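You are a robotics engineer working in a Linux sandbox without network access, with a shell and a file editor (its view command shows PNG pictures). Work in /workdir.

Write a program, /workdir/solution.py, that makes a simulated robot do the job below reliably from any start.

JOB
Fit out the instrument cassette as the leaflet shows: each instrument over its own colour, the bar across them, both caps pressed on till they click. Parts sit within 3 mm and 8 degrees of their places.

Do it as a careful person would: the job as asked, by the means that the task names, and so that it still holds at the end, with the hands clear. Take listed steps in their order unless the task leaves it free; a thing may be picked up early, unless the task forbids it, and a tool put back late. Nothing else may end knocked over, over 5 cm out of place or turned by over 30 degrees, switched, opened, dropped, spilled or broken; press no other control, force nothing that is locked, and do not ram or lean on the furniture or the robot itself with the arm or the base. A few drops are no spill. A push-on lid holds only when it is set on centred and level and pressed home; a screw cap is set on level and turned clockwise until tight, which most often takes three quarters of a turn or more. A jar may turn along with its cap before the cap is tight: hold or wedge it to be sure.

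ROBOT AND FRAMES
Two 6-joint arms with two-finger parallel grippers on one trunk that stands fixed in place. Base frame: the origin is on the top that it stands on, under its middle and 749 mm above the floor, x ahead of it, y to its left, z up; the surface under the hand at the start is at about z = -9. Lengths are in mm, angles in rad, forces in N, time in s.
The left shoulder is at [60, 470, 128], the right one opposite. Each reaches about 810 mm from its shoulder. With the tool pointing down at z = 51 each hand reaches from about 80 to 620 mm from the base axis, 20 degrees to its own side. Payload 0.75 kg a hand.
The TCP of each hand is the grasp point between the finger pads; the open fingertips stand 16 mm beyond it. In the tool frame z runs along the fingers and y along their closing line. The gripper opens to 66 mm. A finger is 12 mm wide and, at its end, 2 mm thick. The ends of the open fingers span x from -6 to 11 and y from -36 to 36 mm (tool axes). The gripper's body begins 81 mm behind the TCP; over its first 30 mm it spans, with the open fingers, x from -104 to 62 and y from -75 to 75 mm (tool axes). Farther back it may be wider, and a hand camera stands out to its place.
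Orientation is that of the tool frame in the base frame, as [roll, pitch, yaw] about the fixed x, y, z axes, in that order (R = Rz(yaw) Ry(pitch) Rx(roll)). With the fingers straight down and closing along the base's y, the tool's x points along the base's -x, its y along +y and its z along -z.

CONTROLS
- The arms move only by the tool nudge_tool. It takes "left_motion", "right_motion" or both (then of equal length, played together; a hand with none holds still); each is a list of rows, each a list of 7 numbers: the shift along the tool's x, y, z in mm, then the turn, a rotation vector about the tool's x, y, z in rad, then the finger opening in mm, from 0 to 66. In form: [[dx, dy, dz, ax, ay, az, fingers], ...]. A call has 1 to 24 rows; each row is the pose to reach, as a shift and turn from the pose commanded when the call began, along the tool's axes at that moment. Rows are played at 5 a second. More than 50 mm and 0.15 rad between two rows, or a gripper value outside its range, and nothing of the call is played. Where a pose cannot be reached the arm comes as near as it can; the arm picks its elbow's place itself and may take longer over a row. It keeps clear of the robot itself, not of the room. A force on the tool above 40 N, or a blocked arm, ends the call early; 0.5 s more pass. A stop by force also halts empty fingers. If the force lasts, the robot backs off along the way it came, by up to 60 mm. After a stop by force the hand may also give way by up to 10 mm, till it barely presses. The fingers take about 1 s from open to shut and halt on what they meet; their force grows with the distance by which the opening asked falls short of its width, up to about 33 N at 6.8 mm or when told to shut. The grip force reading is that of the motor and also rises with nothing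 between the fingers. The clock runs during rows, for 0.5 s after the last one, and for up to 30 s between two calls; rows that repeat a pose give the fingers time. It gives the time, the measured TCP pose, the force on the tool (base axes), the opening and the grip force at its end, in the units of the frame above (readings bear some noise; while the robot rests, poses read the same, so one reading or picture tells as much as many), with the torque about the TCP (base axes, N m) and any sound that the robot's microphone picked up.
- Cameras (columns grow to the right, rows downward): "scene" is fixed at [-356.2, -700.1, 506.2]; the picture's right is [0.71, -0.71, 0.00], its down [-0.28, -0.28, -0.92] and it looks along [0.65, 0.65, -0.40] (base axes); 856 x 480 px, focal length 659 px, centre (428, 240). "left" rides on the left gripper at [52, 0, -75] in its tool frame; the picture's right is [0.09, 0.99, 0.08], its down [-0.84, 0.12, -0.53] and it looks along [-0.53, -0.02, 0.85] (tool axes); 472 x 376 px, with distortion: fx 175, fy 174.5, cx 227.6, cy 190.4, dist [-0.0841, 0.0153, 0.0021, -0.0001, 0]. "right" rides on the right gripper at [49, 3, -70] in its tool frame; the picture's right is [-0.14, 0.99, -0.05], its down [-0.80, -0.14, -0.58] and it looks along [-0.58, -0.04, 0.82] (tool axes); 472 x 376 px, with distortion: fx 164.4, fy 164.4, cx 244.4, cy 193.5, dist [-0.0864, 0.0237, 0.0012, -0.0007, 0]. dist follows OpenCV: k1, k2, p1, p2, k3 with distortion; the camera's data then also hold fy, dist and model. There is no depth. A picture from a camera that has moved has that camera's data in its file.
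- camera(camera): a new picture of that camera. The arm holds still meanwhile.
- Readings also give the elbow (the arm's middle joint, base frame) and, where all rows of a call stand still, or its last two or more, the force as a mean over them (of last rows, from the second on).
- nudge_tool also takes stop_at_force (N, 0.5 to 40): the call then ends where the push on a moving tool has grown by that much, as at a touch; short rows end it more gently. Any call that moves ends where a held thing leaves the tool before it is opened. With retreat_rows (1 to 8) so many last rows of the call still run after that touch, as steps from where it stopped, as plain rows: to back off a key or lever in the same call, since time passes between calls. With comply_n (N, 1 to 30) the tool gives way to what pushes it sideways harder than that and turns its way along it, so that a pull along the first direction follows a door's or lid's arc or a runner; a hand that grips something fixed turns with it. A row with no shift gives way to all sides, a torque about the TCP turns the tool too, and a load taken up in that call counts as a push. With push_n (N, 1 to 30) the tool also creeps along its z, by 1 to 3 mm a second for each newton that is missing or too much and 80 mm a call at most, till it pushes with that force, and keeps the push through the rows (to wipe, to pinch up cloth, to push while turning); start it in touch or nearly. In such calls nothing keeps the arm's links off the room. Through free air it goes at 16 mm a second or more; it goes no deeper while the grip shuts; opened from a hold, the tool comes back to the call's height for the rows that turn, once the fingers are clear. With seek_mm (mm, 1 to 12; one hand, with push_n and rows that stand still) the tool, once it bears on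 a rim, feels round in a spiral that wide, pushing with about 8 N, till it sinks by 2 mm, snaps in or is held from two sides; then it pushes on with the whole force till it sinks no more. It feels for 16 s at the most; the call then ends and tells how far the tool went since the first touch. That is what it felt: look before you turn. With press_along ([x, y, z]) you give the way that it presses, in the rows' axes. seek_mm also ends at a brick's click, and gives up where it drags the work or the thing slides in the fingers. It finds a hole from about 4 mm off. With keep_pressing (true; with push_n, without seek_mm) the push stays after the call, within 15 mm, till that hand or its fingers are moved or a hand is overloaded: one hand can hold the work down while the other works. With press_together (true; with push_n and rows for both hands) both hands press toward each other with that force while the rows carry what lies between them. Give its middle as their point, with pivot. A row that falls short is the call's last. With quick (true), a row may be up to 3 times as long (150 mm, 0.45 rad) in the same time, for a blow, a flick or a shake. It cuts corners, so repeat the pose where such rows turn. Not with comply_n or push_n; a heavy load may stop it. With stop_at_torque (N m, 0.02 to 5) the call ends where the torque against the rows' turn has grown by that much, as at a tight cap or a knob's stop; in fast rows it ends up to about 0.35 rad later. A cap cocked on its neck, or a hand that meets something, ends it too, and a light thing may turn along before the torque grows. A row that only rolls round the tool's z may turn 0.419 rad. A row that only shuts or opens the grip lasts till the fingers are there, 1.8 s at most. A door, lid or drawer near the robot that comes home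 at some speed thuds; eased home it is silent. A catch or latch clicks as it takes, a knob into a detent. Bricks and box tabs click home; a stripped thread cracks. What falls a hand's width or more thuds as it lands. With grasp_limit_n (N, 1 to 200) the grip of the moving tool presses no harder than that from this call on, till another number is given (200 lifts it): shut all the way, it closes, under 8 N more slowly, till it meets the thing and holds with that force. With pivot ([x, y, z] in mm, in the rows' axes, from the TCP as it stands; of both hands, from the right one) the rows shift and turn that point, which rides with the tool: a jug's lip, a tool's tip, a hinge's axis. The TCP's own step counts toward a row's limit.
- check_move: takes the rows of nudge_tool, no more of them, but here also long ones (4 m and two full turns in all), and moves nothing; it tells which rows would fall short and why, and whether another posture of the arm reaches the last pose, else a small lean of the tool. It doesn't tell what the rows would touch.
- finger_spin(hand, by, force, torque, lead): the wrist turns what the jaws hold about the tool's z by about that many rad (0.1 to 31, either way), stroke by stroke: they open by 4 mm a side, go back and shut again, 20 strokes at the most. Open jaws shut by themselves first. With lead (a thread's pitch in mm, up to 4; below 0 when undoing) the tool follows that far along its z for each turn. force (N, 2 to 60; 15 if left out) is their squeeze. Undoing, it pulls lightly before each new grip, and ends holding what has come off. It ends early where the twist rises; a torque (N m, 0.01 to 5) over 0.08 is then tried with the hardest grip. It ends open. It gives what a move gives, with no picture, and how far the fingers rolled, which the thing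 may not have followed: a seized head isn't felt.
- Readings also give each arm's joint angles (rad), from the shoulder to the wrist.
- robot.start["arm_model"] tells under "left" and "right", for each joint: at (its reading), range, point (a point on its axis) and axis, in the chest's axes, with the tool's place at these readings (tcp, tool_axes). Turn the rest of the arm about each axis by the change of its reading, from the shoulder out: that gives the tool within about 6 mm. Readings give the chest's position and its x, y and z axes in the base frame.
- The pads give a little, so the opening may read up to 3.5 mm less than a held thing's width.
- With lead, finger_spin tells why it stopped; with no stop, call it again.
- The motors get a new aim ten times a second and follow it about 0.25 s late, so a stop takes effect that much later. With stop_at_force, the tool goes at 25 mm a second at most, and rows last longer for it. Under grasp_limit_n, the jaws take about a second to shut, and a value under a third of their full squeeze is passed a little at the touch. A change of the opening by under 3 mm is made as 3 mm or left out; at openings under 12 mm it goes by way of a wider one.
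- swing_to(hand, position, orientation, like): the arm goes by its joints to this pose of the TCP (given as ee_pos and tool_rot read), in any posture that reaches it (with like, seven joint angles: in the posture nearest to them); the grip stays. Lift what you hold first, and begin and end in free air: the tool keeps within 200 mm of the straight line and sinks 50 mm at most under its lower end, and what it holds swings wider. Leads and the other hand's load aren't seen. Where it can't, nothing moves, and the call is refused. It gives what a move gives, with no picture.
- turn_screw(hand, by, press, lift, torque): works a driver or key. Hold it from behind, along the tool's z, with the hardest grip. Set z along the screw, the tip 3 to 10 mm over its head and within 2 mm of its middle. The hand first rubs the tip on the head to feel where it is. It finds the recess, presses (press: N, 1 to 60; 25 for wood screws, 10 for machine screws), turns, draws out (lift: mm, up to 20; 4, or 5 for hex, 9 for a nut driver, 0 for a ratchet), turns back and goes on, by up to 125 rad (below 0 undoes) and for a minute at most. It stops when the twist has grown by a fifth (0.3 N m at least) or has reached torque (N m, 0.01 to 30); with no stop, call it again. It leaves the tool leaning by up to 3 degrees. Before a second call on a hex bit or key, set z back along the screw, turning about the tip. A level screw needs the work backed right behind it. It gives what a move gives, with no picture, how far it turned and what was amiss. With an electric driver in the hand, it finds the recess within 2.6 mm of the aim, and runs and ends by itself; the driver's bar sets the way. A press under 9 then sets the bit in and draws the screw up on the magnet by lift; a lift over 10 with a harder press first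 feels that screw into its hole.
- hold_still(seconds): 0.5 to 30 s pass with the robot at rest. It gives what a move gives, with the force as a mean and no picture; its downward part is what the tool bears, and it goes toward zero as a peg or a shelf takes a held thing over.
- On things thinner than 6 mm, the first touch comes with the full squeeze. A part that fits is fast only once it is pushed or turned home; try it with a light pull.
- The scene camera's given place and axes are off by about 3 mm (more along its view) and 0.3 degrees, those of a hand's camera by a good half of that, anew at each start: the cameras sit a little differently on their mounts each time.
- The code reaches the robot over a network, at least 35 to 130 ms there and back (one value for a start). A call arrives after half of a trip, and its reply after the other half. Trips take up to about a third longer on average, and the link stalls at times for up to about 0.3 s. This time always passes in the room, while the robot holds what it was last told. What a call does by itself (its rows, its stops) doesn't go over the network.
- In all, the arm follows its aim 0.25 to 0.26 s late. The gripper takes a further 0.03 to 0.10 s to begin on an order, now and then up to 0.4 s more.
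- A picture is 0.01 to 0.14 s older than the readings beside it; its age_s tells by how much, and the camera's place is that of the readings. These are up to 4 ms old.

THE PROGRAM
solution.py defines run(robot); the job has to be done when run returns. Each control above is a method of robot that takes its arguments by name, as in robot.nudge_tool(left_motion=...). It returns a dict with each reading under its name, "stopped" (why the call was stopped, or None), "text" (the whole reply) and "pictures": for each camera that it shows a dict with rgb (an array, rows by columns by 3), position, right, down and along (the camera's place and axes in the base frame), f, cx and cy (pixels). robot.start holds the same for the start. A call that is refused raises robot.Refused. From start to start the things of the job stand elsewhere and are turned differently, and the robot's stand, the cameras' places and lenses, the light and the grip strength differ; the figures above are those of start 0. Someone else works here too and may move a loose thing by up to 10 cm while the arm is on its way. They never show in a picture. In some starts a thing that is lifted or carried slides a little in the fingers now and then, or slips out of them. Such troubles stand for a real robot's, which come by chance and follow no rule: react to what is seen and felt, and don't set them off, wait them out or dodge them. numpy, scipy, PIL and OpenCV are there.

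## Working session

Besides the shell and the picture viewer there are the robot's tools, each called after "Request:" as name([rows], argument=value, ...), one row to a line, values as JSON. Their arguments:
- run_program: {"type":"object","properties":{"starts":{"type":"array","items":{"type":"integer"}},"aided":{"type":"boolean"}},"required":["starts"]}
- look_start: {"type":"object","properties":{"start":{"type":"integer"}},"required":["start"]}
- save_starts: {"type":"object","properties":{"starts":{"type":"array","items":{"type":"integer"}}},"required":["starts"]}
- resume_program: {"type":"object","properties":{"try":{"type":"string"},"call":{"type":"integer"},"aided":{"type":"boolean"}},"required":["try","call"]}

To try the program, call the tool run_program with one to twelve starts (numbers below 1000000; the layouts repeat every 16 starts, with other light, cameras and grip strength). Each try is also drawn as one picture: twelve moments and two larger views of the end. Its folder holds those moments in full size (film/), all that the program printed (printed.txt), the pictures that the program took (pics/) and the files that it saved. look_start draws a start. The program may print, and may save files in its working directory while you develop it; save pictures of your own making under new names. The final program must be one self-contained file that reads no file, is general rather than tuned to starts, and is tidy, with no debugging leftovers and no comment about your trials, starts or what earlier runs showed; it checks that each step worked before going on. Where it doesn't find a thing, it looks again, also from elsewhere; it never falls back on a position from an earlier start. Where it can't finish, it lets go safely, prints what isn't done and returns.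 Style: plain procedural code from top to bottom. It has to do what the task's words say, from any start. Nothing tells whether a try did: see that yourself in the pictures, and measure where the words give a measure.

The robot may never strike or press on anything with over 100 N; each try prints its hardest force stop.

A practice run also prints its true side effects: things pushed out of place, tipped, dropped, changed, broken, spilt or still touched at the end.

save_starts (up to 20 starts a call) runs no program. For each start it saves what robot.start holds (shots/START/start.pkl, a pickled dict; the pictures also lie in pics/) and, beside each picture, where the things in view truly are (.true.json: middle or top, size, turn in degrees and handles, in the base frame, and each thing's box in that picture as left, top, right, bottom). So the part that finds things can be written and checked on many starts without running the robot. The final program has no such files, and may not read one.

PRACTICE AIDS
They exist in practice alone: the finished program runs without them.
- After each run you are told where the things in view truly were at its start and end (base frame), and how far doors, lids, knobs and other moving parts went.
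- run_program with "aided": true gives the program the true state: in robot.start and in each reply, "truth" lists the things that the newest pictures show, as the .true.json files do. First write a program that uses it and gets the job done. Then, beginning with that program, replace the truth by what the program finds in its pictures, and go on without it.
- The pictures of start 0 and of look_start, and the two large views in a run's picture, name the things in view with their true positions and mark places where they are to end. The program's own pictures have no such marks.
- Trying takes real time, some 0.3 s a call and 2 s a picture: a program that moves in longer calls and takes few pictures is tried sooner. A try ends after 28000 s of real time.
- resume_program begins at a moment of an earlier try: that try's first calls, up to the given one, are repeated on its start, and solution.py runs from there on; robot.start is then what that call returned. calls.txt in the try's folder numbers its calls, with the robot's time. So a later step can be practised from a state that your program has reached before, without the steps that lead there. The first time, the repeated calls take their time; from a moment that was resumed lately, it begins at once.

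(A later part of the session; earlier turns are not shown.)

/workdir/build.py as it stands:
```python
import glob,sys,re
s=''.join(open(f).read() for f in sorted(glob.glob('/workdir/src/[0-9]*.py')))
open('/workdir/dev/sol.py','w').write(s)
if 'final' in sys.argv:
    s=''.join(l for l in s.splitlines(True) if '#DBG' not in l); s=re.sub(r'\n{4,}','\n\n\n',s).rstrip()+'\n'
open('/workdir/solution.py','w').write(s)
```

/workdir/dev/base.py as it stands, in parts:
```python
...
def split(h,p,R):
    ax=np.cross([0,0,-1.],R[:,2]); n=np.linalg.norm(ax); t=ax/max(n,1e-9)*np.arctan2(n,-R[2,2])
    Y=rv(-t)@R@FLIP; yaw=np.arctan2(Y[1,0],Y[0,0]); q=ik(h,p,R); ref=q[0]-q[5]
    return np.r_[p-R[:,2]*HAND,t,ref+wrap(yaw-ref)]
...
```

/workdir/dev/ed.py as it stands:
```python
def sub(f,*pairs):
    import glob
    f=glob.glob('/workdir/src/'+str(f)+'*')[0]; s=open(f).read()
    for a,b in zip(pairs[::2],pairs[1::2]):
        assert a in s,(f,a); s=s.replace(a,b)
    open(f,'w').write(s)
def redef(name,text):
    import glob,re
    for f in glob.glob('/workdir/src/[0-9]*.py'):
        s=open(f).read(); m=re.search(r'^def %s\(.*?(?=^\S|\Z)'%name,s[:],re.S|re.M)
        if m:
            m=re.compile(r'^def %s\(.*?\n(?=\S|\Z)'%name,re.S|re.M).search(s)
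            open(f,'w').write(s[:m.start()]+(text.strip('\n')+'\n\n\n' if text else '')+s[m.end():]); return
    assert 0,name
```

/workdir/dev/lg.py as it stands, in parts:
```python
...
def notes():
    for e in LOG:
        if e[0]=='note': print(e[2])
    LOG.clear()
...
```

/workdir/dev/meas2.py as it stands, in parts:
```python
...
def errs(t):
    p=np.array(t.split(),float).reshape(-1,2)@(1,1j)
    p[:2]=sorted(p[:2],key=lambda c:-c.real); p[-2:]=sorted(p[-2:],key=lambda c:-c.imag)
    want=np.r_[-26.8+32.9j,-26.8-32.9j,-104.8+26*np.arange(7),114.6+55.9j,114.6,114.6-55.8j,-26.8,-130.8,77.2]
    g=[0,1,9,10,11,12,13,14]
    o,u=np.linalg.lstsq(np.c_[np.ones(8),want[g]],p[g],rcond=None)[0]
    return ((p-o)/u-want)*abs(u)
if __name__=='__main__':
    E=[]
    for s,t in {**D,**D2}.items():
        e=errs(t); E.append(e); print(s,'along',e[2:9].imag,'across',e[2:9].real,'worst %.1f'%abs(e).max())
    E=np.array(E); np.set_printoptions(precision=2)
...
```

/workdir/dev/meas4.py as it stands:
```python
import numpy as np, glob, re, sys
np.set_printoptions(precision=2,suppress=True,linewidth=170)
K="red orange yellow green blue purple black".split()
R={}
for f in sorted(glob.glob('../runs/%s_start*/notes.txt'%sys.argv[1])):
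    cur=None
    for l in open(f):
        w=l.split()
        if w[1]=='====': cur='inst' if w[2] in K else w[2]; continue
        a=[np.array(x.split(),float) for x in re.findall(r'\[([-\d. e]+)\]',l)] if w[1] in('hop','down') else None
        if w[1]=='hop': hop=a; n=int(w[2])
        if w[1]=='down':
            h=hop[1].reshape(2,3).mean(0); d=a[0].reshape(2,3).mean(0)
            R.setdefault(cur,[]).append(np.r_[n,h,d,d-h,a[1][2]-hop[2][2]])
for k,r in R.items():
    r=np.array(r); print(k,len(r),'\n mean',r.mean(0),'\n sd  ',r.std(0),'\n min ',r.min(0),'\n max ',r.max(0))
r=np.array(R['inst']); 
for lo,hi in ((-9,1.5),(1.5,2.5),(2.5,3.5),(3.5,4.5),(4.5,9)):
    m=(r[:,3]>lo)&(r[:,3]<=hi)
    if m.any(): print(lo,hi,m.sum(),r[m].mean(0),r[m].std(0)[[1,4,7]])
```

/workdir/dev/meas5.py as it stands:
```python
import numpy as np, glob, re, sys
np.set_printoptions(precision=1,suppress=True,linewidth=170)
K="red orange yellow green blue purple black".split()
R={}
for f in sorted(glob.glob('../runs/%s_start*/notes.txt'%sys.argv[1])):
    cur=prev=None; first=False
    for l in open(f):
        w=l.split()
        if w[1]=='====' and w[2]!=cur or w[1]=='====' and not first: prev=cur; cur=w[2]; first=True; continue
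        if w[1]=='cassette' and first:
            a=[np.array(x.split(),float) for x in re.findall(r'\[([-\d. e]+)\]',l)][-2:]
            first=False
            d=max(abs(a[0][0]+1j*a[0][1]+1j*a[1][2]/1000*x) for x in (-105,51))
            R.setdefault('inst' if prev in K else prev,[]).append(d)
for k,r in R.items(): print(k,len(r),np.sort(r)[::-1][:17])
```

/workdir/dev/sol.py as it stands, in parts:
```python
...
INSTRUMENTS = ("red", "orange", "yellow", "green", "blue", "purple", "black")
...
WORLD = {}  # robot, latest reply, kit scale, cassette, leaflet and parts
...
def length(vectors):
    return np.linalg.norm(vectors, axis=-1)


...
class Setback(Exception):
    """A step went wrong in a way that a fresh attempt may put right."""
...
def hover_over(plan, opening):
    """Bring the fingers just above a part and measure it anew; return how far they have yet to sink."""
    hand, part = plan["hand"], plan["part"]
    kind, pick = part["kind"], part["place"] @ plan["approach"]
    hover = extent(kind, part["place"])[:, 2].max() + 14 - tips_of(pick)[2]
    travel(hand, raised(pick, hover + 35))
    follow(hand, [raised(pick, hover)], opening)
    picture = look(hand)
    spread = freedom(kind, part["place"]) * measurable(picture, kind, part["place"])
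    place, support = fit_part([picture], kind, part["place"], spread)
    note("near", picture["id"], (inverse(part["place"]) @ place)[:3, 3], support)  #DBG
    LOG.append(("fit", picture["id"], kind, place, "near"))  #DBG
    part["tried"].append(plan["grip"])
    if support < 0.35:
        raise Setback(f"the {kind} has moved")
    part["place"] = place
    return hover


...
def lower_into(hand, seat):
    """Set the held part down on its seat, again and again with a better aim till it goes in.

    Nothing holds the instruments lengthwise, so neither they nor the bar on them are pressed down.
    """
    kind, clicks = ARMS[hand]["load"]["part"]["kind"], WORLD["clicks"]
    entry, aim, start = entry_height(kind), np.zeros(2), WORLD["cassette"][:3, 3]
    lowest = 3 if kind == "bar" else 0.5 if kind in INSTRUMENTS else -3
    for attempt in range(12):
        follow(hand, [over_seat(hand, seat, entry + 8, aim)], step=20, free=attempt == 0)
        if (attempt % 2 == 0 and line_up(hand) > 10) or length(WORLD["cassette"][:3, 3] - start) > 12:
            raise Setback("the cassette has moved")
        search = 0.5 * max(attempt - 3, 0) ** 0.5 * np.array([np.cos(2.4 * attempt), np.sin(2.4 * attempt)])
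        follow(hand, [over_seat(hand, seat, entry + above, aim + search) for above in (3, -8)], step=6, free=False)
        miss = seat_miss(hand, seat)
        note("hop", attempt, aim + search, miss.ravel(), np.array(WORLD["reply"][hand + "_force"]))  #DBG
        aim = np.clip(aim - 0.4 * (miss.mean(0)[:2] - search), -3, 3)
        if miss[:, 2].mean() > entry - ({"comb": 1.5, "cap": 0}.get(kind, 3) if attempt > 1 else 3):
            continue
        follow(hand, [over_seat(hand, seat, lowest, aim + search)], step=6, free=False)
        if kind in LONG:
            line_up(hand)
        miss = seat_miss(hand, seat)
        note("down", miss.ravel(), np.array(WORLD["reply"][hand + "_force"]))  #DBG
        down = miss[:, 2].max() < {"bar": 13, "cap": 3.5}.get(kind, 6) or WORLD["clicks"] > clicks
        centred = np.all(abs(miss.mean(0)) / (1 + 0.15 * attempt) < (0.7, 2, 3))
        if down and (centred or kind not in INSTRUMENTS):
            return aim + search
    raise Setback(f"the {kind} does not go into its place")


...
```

```bash
cd /workdir/dev && cat > meas6.py <<'E'
from meas2 import *
D3={153:"420 34 357 41 397 113 394 88 391 63 388 37 386 12 383 -13 380 -38 428 -105 373 -98 319 -92 388 38 377 -62 400 139",
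157:"377 48 440 38 419 119 416 93 411 69 408 43 405 18 401 -8 397 -33 443 -104 387 -95 333 -88 408 42 423 144 393 -59",
156:"278 105 342 103 313 180 311 154 311 129 310 105 309 79 308 54 308 28 360 -34 306 -33 252 -31 310 105 312 206 307 4",
146:"337 141 275 134 298 212 301 186 305 162 306 137 308 112 312 87 313 62 375 9 320 3 268 -2 305 137 317 39 295 237",
147:"393 85 327 87 362 164 362 137 361 112 359 86 358 60 358 33 358 6 412 -58 356 -57 298 -55 360 85 356 -20 363 191",
159:"336 133 269 126 293 209 297 182 300 155 303 129 304 103 307 75 310 49 374 -10 317 -15 260 -21 302 129 313 23 291 236"}
def report(D):
    E=[]
    for s,t in D.items():
        e=errs(t); E.append(e); print(s,'along',e[2:9].imag,'across',e[2:9].real,'worst %.1f'%abs(e).max())
    E=np.array(E); print('along %.2f sd %.2f'%(E[:,2:9].imag.mean(),E[:,2:9].imag.std()))
if __name__=='__main__': report(D3)
E
python3 meas6.py; python3 meas4.py 053; python3 meas5.py 053; cd ..; sed -n '/==== purple/,/==== black/p' runs/053_start157/notes.txt | sed 's/(array.*int64([0-9]*)\]//' | cut -c1-150;  grep -B22 -A8 SETBACK runs/053_start159/notes.txt | sed 's/(array.*int64([0-9]*)\]//' | cut -c1-150; grep -B22 -A8 "SETBACK the cap" runs/053_start147/notes.txt | sed 's/(array.*int64([0-9]*)\]//' | cut -c1-150
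```

```text
153 along [ 0.  -0.1 -0.3 -0.4  0.4  0.2  0.1] across [0.4 0.3 0.2 1.1 0.9 0.8 0.8] worst 1.2
157 along [-0.5  0.3 -1.1 -0.2  0.5  0.3  0. ] across [-0.1  0.3 -0.9 -0.4 -0.9 -0.3 -0.7] worst 1.4
156 along [ 1.2 -0.1  0.6  0.2 -0.1 -0.4  0.3] across [ 0.3  1.1  0.8 -0.4  0.4  0.1  0.9] worst 1.2
146 along [ 0.4  0.5  1.8  0.1 -0.7  0.5 -1.3] across [-0.1  1.2  0.6  0.7  0.9  1.3  1.4] worst 1.9
147 along [-0.3  0.6  0.4 -0.8 -1.  -0.1  0.7] across [ 0.6  1.3  0.1 -0.2 -0.4  0.3  1. ] worst 1.4
159 along [-1.1  0.2  0.4  0.8 -0.9 -0.7 -0.4] across [ 0.1  0.6  1.   0.5 -0.3  1.1  0.5] worst 1.3
along -0.00 sd 0.64
comb 13 
 mean [ 0.    0.13 -0.05 -0.16  0.18  0.06  0.1   0.05  0.11  0.26 -1.56] 
 sd   [0.   0.39 0.37 0.39 0.63 0.4  0.62 0.61 0.34 0.67 5.19] 
 min  [  0.    -0.62  -0.48  -0.64  -1.15  -0.56  -0.9   -1.73  -0.47  -0.49 -13.2 ] 
 max  [0.   0.65 0.65 0.55 0.89 0.79 1.54 1.01 0.94 1.8  4.7 ]
inst 57 
 mean [ 0.33 -0.04 -0.09  2.3   0.28 -0.29  1.39  0.32 -0.2  -0.91  0.25] 
 sd   [0.63 0.74 0.66 0.86 0.53 0.58 0.84 0.74 0.7  0.97 4.05] 
 min  [  0.    -1.93  -1.72   0.46  -1.08  -1.88  -0.32  -2.1   -2.67  -3.31 -10.6 ] 
 max  [3.   2.21 1.18 4.61 1.65 0.86 3.42 3.17 0.99 2.03 6.8 ]
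dispenser 6 
 mean [ 0.   -0.01  0.22  1.11  0.08  0.34  0.83  0.1   0.13 -0.28  2.82] 
 sd   [0.   0.61 0.41 0.53 0.65 0.29 0.79 0.08 0.29 0.38 3.03] 
 min  [ 0.   -0.83 -0.31  0.35 -0.83  0.04 -0.75  0.   -0.22 -1.1  -1.6 ] 
 max  [ 0.    1.12  0.81  1.67  1.29  0.84  1.46  0.19  0.58 -0.01  6.2 ]
bur 6 
 mean [ 0.   -0.02  0.03 -0.84 -0.18  0.1  -1.47 -0.16  0.08 -0.63  3.57] 
 sd   [0.   0.45 0.18 0.5  0.23 0.31 0.22 0.28 0.17 0.66 4.61] 
 min  [ 0.   -0.76 -0.23 -1.4  -0.43 -0.42 -1.86 -0.45 -0.23 -1.54 -4.7 ] 
 max  [ 0.    0.47  0.2  -0.08  0.24  0.47 -1.25  0.33  0.34  0.02  7.5 ]
pot 6 
 mean [ 0.   -0.06  0.28  0.04 -0.23  0.26  0.   -0.17 -0.02 -0.04 -0.72] 
 sd   [0.   0.34 0.36 0.33 0.45 0.28 0.35 0.19 0.28 0.08 5.25] 
 min  [  0.    -0.49  -0.35  -0.22  -0.65  -0.03  -0.31  -0.45  -0.54  -0.21 -11.7 ] 
 max  [0.   0.6  0.72 0.73 0.68 0.84 0.73 0.08 0.33 0.04 5.  ]
bar 7 
 mean [ 0.29 -0.21  0.12 12.58 -0.06 -0.07  4.15  0.15 -0.19 -8.42  0.89] 
 sd   [0.7  0.4  0.34 2.5  0.33 0.22 5.92 0.2  0.31 4.17 2.22] 
 min  [  0.    -0.82  -0.34   9.88  -0.53  -0.33  -1.44  -0.18  -0.54 -13.19  -2.9 ] 
 max  [ 2.    0.4   0.57 17.79  0.51  0.34 17.77  0.35  0.42 -0.02  4.2 ]
cap 13 
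 mean [ 0.38  0.34 -0.11  2.6   0.31 -0.13  1.2  -0.03 -0.01 -1.4   2.42] 
 sd   [0.74 0.67 0.41 1.48 0.75 0.42 0.74 0.44 0.39 1.57 3.16] 
 min  [ 0.   -0.65 -1.25  1.03 -1.06 -0.85  0.2  -1.   -0.83 -4.77 -4.6 ] 
 max  [ 2.    1.92  0.4   5.16  2.17  0.36  3.17  0.49  0.59 -0.04  6.9 ]
-9 1.5 10 [ 0.5  -0.02  0.18  0.97  0.28 -0.4   0.96  0.29 -0.58 -0.   -3.35] [1.02 0.57 0.85]
1.5 2.5 28 [ 0.29 -0.08 -0.14  2.13  0.28 -0.29  1.32  0.36 -0.16 -0.81  0.43] [0.58 0.51 0.49]
2.5 3.5 14 [ 0.29 -0.26 -0.24  3.03  0.3  -0.26  1.66  0.55 -0.02 -1.36  1.99] [0.53 0.57 0.81]
3.5 4.5 4 [ 0.25  0.63 -0.01  3.63  0.15 -0.07  1.5  -0.48 -0.06 -2.13  1.92] [0.93 0.36 1.03]
4.5 9 1 [ 1.    0.96  0.06  4.61  0.74 -0.52  3.05 -0.22 -0.57 -1.55  0.3 ] [0. 0. 0.]
None 6 [0.4 0.4 0.3 0.2 0.2 0.1]
comb 14 [0.8 0.7 0.5 0.5 0.5 0.4 0.4 0.3 0.3 0.3 0.3 0.3 0.3 0.3]
inst 43 [0.6 0.5 0.5 0.5 0.5 0.5 0.5 0.5 0.4 0.4 0.4 0.4 0.4 0.4 0.4 0.3 0.3]
dispenser 6 [0.9 0.4 0.3 0.2 0.2 0.2]
bur 6 [0.4 0.4 0.4 0.4 0.2 0.2]
pot 6 [0.7 0.4 0.4 0.4 0.3 0.2]
bar 6 [0.6 0.6 0.4 0.2 0.2 0.2]
cap 7 [0.8 0.8 0.4 0.2 0.2 0.2 0.1]
412 ==== purple
418 over 93 [ 0.02 -0.04 -0.05] 0.96
418 plan left 1.17 [-2.71  0.   14.12] [ 0.17 -0.   -0.99] [ 0.99 -0.    0.17]
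421 near 94 [ 0.03  0.14 -0.04] 0.94
423 settle 1 [0.69 0.39 0.59]
425 settle 2 [ 0.29  0.44 -0.69]
427 grip 9.9 10.91 [ 0.32 -0.74  0.66]
429 held 95 [ 0.25  0.12 -1.19  0.   25.06  0.1 ] 0.87 0.88
429 changed
439 held 96 [ -0.2   -0.04   1.44  -0.   -10.77  -0.72] 0.58 0.62
439 cassette 96  [-0.42  0.35 -0.2 ] [ 0.3  -0.1   0.04]
441 held 97 [ -0.31  -0.12   1.33   0.   -11.72   1.43] 0.43 0.46
441 cassette 97  [ 0.2  -0.01  0.3 ] [ 0.75 -0.67 -0.14]
445 hop 0 [0. 0.] [ 0.06  0.22  2.77  0.06 -0.15  3.09] [ 1.8 -3.2  5.9]
446 held 98 [-0.09  0.    0.77  0.   25.33 -1.99] 0.25 0.31
446 cassette 98  [ 0.09  0.04 -0.01] [-0.59  0.5  -0.13]
446 down [ 0.08 -0.11  1.93  0.08 -0.11  2.15] [  6.9 -14.8  11.8]
456 check 100 [ 0.88  0.34  0.65 -0.    1.31  4.39] 0.5
456 SETBACK the purple does not sit right
456 ==== purple
464 cassette 101  [ 0.06  0.17 -0.57] [0.33 1.45 0.85]
485 lies 102 [401.66  -4.42  14.68] [ 0.01 -0.    1.  ] 0.64
485 ==== black
156 spot cap 0.85@414,497 0.83@374,409 0.37@557,-286
156 spot cap 0.83@374,409 0.37@557,-286 0.19@504,-455
156 edge 0.07 [238.18 642.03] 0.1
156 ==== comb
175 over 36 [-0.63 -0.75  0.01] 0.99
175 plan left 0.75 [13.38  0.   24.  ] [ 0.  0. -1.] [ 1. -0.  0.]
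179 near 37 [ 1.23  3.31 -0.02] 0.53
180 settle 1 [ 0.75 -1.68  0.41]
182 settle 1 [-0.43  0.42 -1.49]
183 grip 13. 13.68 [0.27 0.2  2.03]
186 held 38 [  4.71   0.56   3.35 -57.44   9.5   -1.63] 0.45 0.55
186 changed
190 held 39 [  4.63   1.09   5.23  43.88 -81.08  18.13] 0.57 0.61
190 cassette 39  [-0.04 -0.02  0.21] [-0.63  0.31  0.62]
192 held 40 [  2.79   1.3    5.42   5.03 -98.23  15.13] 0.49 0.75
192 changed
192 cassette 40  [ 0.15 -0.23 -0.15] [ 0.74  0.12 -0.78]
196 hop 0 [0. 0.] [ 0.13  1.04 -0.86  0.12  0.26 -0.32] [ 2.5 -3.3  8.8]
196 held 41 [ -0.79   0.69   4.3   -4.88 -22.31  -6.26] 0.59 0.64
196 cassette 41  [ 0.05 -0.09  0.09] [-0.17  0.18  0.31]
196 down [ 0.14  1.21 -1.24  0.14  0.38 -0.56] [ 3.1 -5.   8.9]
207 check 43 [  2.04   1.87   1.83 -15.17 151.91 -10.61] 0.35
207 SETBACK the comb does not sit right
207 ==== comb
211 cassette 44  [-0.25  0.33 -0.2 ] [-0.13  0.06  0.03]
226 lies 45 [329.85 201.48  22.33] [ 0.14 -0.03  0.99] 0.95
245 over 49 [-0.11  0.01  0.03] 0.98
245 plan left 0. [-13.38   0.    24.  ] [ 0.  0. -1.] [-1.  0.  0.]
248 near 50 [-0.02 -0.25  0.02] 0.94
250 settle 1 [-0.09 -0.36  0.51]
252 settle 1 [ 0.34 -0.16  0.22]
664 down [ 0.22 -0.09  2.76  0.22 -0.38  3.65] [0.6 3.6 4.8]
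674 check 149 [-0.08 -0.37  1.34 -6.67 18.52 -1.99] 0.61
674 ==== cap
682 over 150 [ 0.2  -0.15 -0.  ] 0.91
682 plan left 0.26 [ 0.  0. 19.] [ 0.  0. -1.] [-1.  0.  0.]
685 near 151 [-0.37 -0.2  -0.  ] 0.86
687 settle 1 [-0.42 -0.    0.78]
688 settle 1 [1.44 0.29 0.59]
690 grip 19.6 19.65 [-1.07 -1.19 -0.07]
692 held 152 [0. 0. 0. 0. 0. 0.] 0. 0.
698 held 153 [0. 0. 0. 0. 0. 0.] 0. 0.
698 cassette 153  [ 0.17  0.43 -0.21] [-1.36  0.19 -1.87]
699 held 154 [0. 0. 0. 0. 0. 0.] 0. 0.
699 cassette 154  [ 0.4  -0.14 -0.06] [-0.93  0.55 -0.03]
701 hop 0 [0. 0.] [1.92 0.42 5.13 1.92 0.32 5.19] [ 0.8  0.9 13.2]
702 down [2.17 0.25 2.18 2.17 0.16 2.27] [-1.2 -1.5 14.4]
703 press 6 [-0.03 -0.04 -0.72] [-4.2  2.  14.4] [0. 0.]
705 press 9 [ 0.09 -1.44 -2.9 ] [-3.8  0.1 17.2] [0.02 0.03]
706 press 12 [ 0.02 -2.35 -3.87] [-4.4 -0.6 19.2] [-0.04  1.03]
708 press 15 [ 0.1  -2.5  -4.26] [-0.8 -4.2 23.9] [-0.05  2.03]
711 press 18 [ 0.39 -2.22 -7.92] [-0.4 -4.  18.7] [-0.13  3.03]
721 check 156 [  4.06  -0.58   3.25   6.56 190.63  -0.  ] 0.82
721 SETBACK the cap does not sit right
721 ==== cap
725 cassette 157  [-0.39  0.6   0.08] [ 0.17 -2.04 -0.83]
740 lies 158 [363.29 191.86  42.65] [-0.4   0.02  0.91] 0.85
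753 over 162 [ 0.33 -0.02  0.14] 0.91
753 plan left 0.58 [ 0.  0. 19.] [ 0.  0. -1.] [ 1. -0.  0.]
756 near 163 [0.19 0.03 0.08] 0.93
758 settle 1 [0.76 0.29 1.  ]
760 settle 2 [ 0.62 -0.28 -0.32]
```

```bash
cd /workdir/dev && cat > meas7.py <<'E'
import numpy as np, glob, re, sys
np.set_printoptions(precision=2,suppress=True,linewidth=170)
R={};C={}
for f in sorted(sum((glob.glob('../runs/%s_start*/notes.txt'%a) for a in sys.argv[1:]),[])):
    cur=None
    for l in open(f):
        w=l.split()
        if len(w)<2: continue
        if w[1]=='====': cur=w[2]; continue
        if w[1]=='near':
            a=np.array(re.findall(r'\[([-\d. e]+)\]',l)[0].split(),float)
            R.setdefault(cur,[]).append((float(w[-1]),round(np.hypot(*a[:2]),1),f.split('/')[2][1:].replace('start','')))
        if w[1]=='check':
            a=np.array(re.findall(r'\[([-\d. e]+)\]',l)[0].split(),float); C.setdefault(cur,[]).append(np.r_[float(w[-1]),a])
for k,r in R.items(): print(k,len(r),' '.join('%.2f/%.1f/%s'%x for x in sorted(r)[:7]),'| maxshift',sorted(float(x[1]) for x in r if x[0]>0.35)[-3:])
for k,r in C.items(): r=np.array(r); print(k,np.sort(r[:,0])[:5],'z',np.sort(r[:,3])[-4:])
E
python3 meas7.py '04[678]' 053
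```

```text
comb 72 0.01/1.9/46_115 0.53/3.5/53_159 0.79/0.3/46_116 0.83/0.1/48_131 0.84/0.6/46_118 0.86/0.3/48_123 0.87/0.8/48_128 | maxshift [0.9, 1.1, 3.5]
red 33 0.82/0.2/47_161 0.87/0.0/46_114 0.87/0.4/48_125 0.88/0.5/46_118 0.89/0.0/48_126 0.90/0.1/46_111 0.90/0.1/48_121 | maxshift [0.6, 0.7, 0.8]
orange 33 0.86/0.6/47_161 0.88/0.6/46_115 0.91/0.1/46_114 0.91/0.1/46_116 0.91/0.1/53_157 0.91/0.2/46_118 0.91/0.4/53_146 | maxshift [0.6, 0.6, 0.8]
yellow 33 0.73/0.8/47_161 0.77/0.4/46_114 0.86/0.3/48_125 0.87/0.0/46_115 0.87/0.2/53_157 0.87/0.7/47_130 0.89/0.2/46_109 | maxshift [0.7, 0.7, 0.8]
green 33 0.90/0.3/47_161 0.91/0.3/48_131 0.92/0.5/53_146 0.93/0.2/46_113 0.93/0.5/48_122 0.94/0.2/46_114 0.94/0.2/48_133 | maxshift [0.5, 0.5, 0.6]
blue 33 0.90/0.6/48_125 0.91/0.4/53_156 0.92/0.2/53_146 0.93/0.2/53_157 0.94/0.1/46_118 0.94/0.3/48_126 0.95/0.1/48_124 | maxshift [0.6, 0.6, 0.6]
purple 33 0.86/0.1/48_125 0.89/0.4/53_156 0.91/0.3/48_122 0.91/0.5/48_131 0.92/0.4/47_161 0.92/0.6/46_115 0.93/0.2/46_109 | maxshift [0.7, 0.7, 0.7]
black 33 0.78/0.2/46_114 0.79/0.2/46_118 0.80/0.2/53_157 0.80/0.3/47_161 0.84/0.3/46_109 0.84/0.5/53_146 0.85/0.1/48_127 | maxshift [0.6, 0.7, 0.9]
dispenser 37 0.01/1.0/53_156 0.01/2.0/48_125 0.03/1.0/48_133 0.07/0.9/53_147 0.61/0.8/48_127 0.69/0.1/48_133 0.70/0.6/53_159 | maxshift [0.8, 0.8, 1.0]
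bur 34 0.70/0.3/48_123 0.72/0.6/48_124 0.79/0.3/48_126 0.79/1.0/53_157 0.80/0.7/46_109 0.80/1.0/48_125 0.81/0.1/46_117 | maxshift [1.0, 1.3, 1.4]
pot 33 0.03/1.0/48_131 0.55/1.5/53_157 0.72/0.3/48_124 0.75/0.2/48_123 0.79/0.0/46_116 0.80/0.2/53_156 0.81/0.5/48_121 | maxshift [0.7, 0.7, 1.5]
bar 33 0.53/1.2/53_156 0.58/0.0/48_133 0.64/0.4/48_131 0.65/1.1/48_125 0.70/1.5/48_126 0.73/0.4/48_124 0.74/0.4/48_124 | maxshift [1.1, 1.2, 1.5]
cap 73 0.02/0.6/48_127 0.04/1.0/46_116 0.06/1.0/47_161 0.51/0.4/46_109 0.62/0.7/47_161 0.62/0.8/47_161 0.66/0.4/46_115 | maxshift [0.8, 1.0, 1.2]
comb [0.35 0.87 0.88 0.88 0.88] z [0.48 0.57 0.63 1.83]
red [0.77 0.78 0.79 0.8  0.8 ] z [0.85 1.01 1.09 1.19]
orange [0.84 0.85 0.85 0.85 0.86] z [1.21 1.23 1.27 1.34]
yellow [0.69 0.75 0.75 0.76 0.77] z [1.35 1.44 1.47 1.49]
green [0.61 0.62 0.62 0.63 0.64] z [0.6  0.67 0.68 0.78]
blue [0.63 0.63 0.65 0.66 0.67] z [0.58 0.72 0.78 0.82]
purple [0.5  0.63 0.66 0.66 0.66] z [0.67 0.68 0.77 0.94]
black [0.54 0.58 0.59 0.59 0.6 ] z [1.24 1.36 1.5  1.62]
dispenser [0.79 0.82 0.83 0.84 0.85] z [1.1  1.12 1.12 1.13]
bur [0.78 0.78 0.79 0.8  0.81] z [-0.53 -0.53 -0.34 -0.27]
pot [0.74 0.77 0.78 0.79 0.81] z [0.19 0.23 0.3  0.56]
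bar [0.45 0.46 0.48 0.49 0.49] z [2.3  2.49 2.66 2.99]
cap [0.8  0.82 0.82 0.88 0.88] z [0.45 0.61 0.67 3.25]
```

```bash
cd /workdir && for f in runs/04[78]_start*/notes.txt runs/053*/notes.txt; do echo -n "$f "; sed -n '/==== bar/,/==== cap/p' $f | grep -E "check" | cut -c1-130; done; for f in runs/053*/notes.txt; do sed -n '/==== bar/,/==== cap/p' $f | grep -E "hop|down" | cut -c1-130; done
python3 - <<'E'
import sys; sys.path.insert(0,'/workdir/dev')
from ed import *
sub('70','''        down = miss[:, 2].max() < {"bar": 13, "cap": 3.5}.get(kind, 6) or WORLD["clicks"] > clicks
        centred = np.all(abs(miss.mean(0)) / (1 + 0.15 * attempt) < (0.7, 2, 3))
        if down and (centred or kind not in INSTRUMENTS):
''','''        down = miss[:, 2].max() < {"bar": 13, "cap": 3.5}.get(kind, 6)
        centred = np.all(abs(miss.mean(0)) / (1 + 0.15 * attempt) < slack)
        if (down and centred) or WORLD["clicks"] > clicks:
''','''    lowest = 3 if kind == "bar" else 0.5 if kind in INSTRUMENTS else -3
''','''    lowest = 3 if kind == "bar" else 0.5 if kind in INSTRUMENTS else -3
    slack = (0.7, 2, 3) if kind in INSTRUMENTS else (1.5, 1.5, np.inf)
''','''    if support < 0.35:
        raise Setback(f"the {kind} has moved")''','''    if support < (0.35 if length(place[:3, 3] - part["place"][:3, 3]) < 2.5 else 0.7):
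        raise Setback(f"the {kind} has moved")''')
E
```

```text
runs/047_start120/notes.txt 644 check 136 [ 1.04 -0.05  1.66 -4.95 12.22 -4.86] 0.62
runs/047_start129/notes.txt 597 check 137 [ 0.95 -0.63  1.45  5.57 10.95 -0.73] 0.65
runs/047_start130/notes.txt 617 check 136 [ 0.47 -0.24  2.25 -3.31 14.95 -7.48] 0.58
runs/047_start145/notes.txt 601 check 136 [ 0.76 -0.56  1.79  5.12 19.03  1.71] 0.62
runs/047_start161/notes.txt 619 check 137 [ 0.44 -0.46  1.62 -2.67 12.61 -0.99] 0.57
runs/048_start119/notes.txt 620 check 138 [ 0.8  -0.69  1.06 -2.91  2.1   1.5 ] 0.66
runs/048_start121/notes.txt 613 check 137 [-0.05 -0.37  0.99  3.68  7.15  1.02] 0.49
runs/048_start122/notes.txt 606 check 136 [-0.05 -0.97  2.17  8.49 21.22 -4.09] 0.53
runs/048_start123/notes.txt 679 check 145 [ 0.6  -0.76  2.66  3.79 27.62 -6.86] 0.49
runs/048_start124/notes.txt 660 check 143 [ -0.92   1.12   0.97   1.65 -33.87  -6.32] 0.45
runs/048_start125/notes.txt 688 check 143 [-0.44 -0.41  0.96  3.13 -0.18 -0.15] 0.53
runs/048_start126/notes.txt 676 check 150 [ 0.84 -0.95  0.74 -2.97  4.96  2.53] 0.62
runs/048_start127/notes.txt 627 check 139 [ 0.24 -0.86  2.11  9.64 15.04  0.99] 0.59
runs/048_start128/notes.txt 601 check 136 [ 0.55 -1.91 -0.27 15.07  8.89 -4.19] 0.48
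runs/048_start131/notes.txt 643 check 146 [ 1.04 -0.54  1.57 -9.01 16.43 -3.18] 0.55
runs/048_start133/notes.txt 829 check 163 [ 0.77 -0.59  1.49  0.79 25.76 -2.43] 0.57
runs/048_start177/notes.txt 639 check 138 [ 0.02 -0.27  2.49 -2.65 15.2  -4.65] 0.6
runs/053_start146/notes.txt 758 check 154 [-0.19 -0.71  2.23 10.96 20.61  3.86] 0.57
runs/053_start147/notes.txt 674 check 149 [-0.08 -0.37  1.34 -6.67 18.52 -1.99] 0.61
runs/053_start153/notes.txt 694 check 141 [ 0.87 -0.04  0.27  1.98 17.64 -1.36] 0.49
runs/053_start156/notes.txt 720 check 149 [ 0.8  -0.05  1.48 -5.18 22.54 -5.  ] 0.54
runs/053_start157/notes.txt 685 check 144 [ 0.34 -1.1   0.5  16.9  32.14 -7.33] 0.46
runs/053_start159/notes.txt 732 check 150 [ 0.08 -0.4   2.3  -1.31 23.8   3.5 ] 0.59
747 hop 0 [0. 0.] [-0.49  0.18 10.4  -0.49  0.96  9.45] [4.4 7.9 5.6]
748 down [-0.31  0.08  1.17 -0.33  0.61 -1.42] [-3.5 -8.3  2.7]
662 hop 0 [0. 0.] [ 0.4   0.47 13.54  0.4   0.07 13.5 ] [2.  2.5 5.2]
664 down [ 0.22 -0.09  2.76  0.22 -0.38  3.65] [0.6 3.6 4.8]
683 hop 0 [0. 0.] [-0.17  0.12 11.91 -0.17  0.7  11.6 ] [2.8 2.5 5.3]
684 down [-0.3  -0.29 -0.88 -0.31  0.44 -1.99] [ 6.4 10.4  8.3]
709 hop 0 [0. 0.] [-0.82 -0.01 12.44 -0.82  0.68 11.49] [2.  5.  5.9]
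711 down [-0.52 -0.34  3.03 -0.54 -0.06  0.43] [3.5 5.5 5.5]
664 hop 0 [0. 0.] [ 0.26 -0.75 17.31  0.25  0.07 18.27] [ 8.1  9.8 16.9]
666 down [ 0.52 -0.73 16.35  0.5   0.08 19.2 ] [ 3.6  2.4 21.1]
669 hop 1 [-0.1   0.14] [ 0.71 -2.12 18.69  0.71 -1.89 19.31] [ 4.4  6.8 15.6]
674 hop 2 [-0.39  0.94] [-0.46 -0.49 10.1  -0.46 -0.18  9.65] [-0.1  0.   3.8]
675 down [-0.11  0.1   5.07 -0.11  0.08  5.38] [2.6 0.6 5.9]
721 hop 0 [0. 0.] [-0.17 -0.21 13.45 -0.17  0.07 12.94] [2.1 2.5 3.9]
722 down [ 0.1  -0.64  3.11  0.1   0.22  2.24] [1.5 3.  4.5]
```

```bash
cd /workdir && python3 build.py && python3 build.py final && python3 dev/lint.py; awk 'length>120' solution.py | head; grep -c DBG solution.py; md5sum solution.py; cp solution.py dev/solution_054_final.py; rm -rf dev/src_054; cp -r src dev/src_054; sed -n '/^def lower_into/,/^def press_on_top/p' solution.py
```

```text
unused top ['run']
no doc []
1872 lines 94111 chars
0
5081eaf518f9c96855a4ed698e497c37  solution.py
def lower_into(hand, seat):
    """Set the held part down on its seat, again and again with a better aim till it goes in.

    Nothing holds the instruments lengthwise, so neither they nor the bar on them are pressed down.
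    """
    kind, clicks = ARMS[hand]["load"]["part"]["kind"], WORLD["clicks"]
    entry, aim, start = entry_height(kind), np.zeros(2), WORLD["cassette"][:3, 3]
    lowest = 3 if kind == "bar" else 0.5 if kind in INSTRUMENTS else -3
    slack = (0.7, 2, 3) if kind in INSTRUMENTS else (1.5, 1.5, np.inf)
    for attempt in range(12):
        follow(hand, [over_seat(hand, seat, entry + 8, aim)], step=20, free=attempt == 0)
        if (attempt % 2 == 0 and line_up(hand) > 10) or length(WORLD["cassette"][:3, 3] - start) > 12:
            raise Setback("the cassette has moved")
        search = 0.5 * max(attempt - 3, 0) ** 0.5 * np.array([np.cos(2.4 * attempt), np.sin(2.4 * attempt)])
        follow(hand, [over_seat(hand, seat, entry + above, aim + search) for above in (3, -8)], step=6, free=False)
        miss = seat_miss(hand, seat)
        aim = np.clip(aim - 0.4 * (miss.mean(0)[:2] - search), -3, 3)
        if miss[:, 2].mean() > entry - ({"comb": 1.5, "cap": 0}.get(kind, 3) if attempt > 1 else 3):
            continue
        follow(hand, [over_seat(hand, seat, lowest, aim + search)], step=6, free=False)
        if kind in LONG:
            line_up(hand)
        miss = seat_miss(hand, seat)
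        down = miss[:, 2].max() < {"bar": 13, "cap": 3.5}.get(kind, 6)
        centred = np.all(abs(miss.mean(0)) / (1 + 0.15 * attempt) < slack)
        if (down and centred) or WORLD["clicks"] > clicks:
            return aim + search
    raise Setback(f"the {kind} does not go into its place")


def press_till_click(hand, home, clicks):
    """Press down ever harder till more than so many clicks have been heard or the tool slips below home.

    The soft arm creeps sideways as it presses; the aim leans against that.
    """
    start, aim = tool_pose(hand), np.zeros(2)
    with contextlib.suppress(Setback):
        for depth in range(6, 49, 3):
            tool, force = tool_pose(hand), WORLD["reply"][hand + "_force"][2]
            if WORLD["clicks"] > clicks or home[2, 3] - tool[2, 3] > 4 or force > 36:
                break
            aim -= np.clip(0.7 * (tips_of(tool) - tips_of(start))[:2], -1, 1)
            follow(hand, [pose((*aim, -depth)) @ start], step=4, free=False)


def press_on_top(hand, part, tool, clicks):
```

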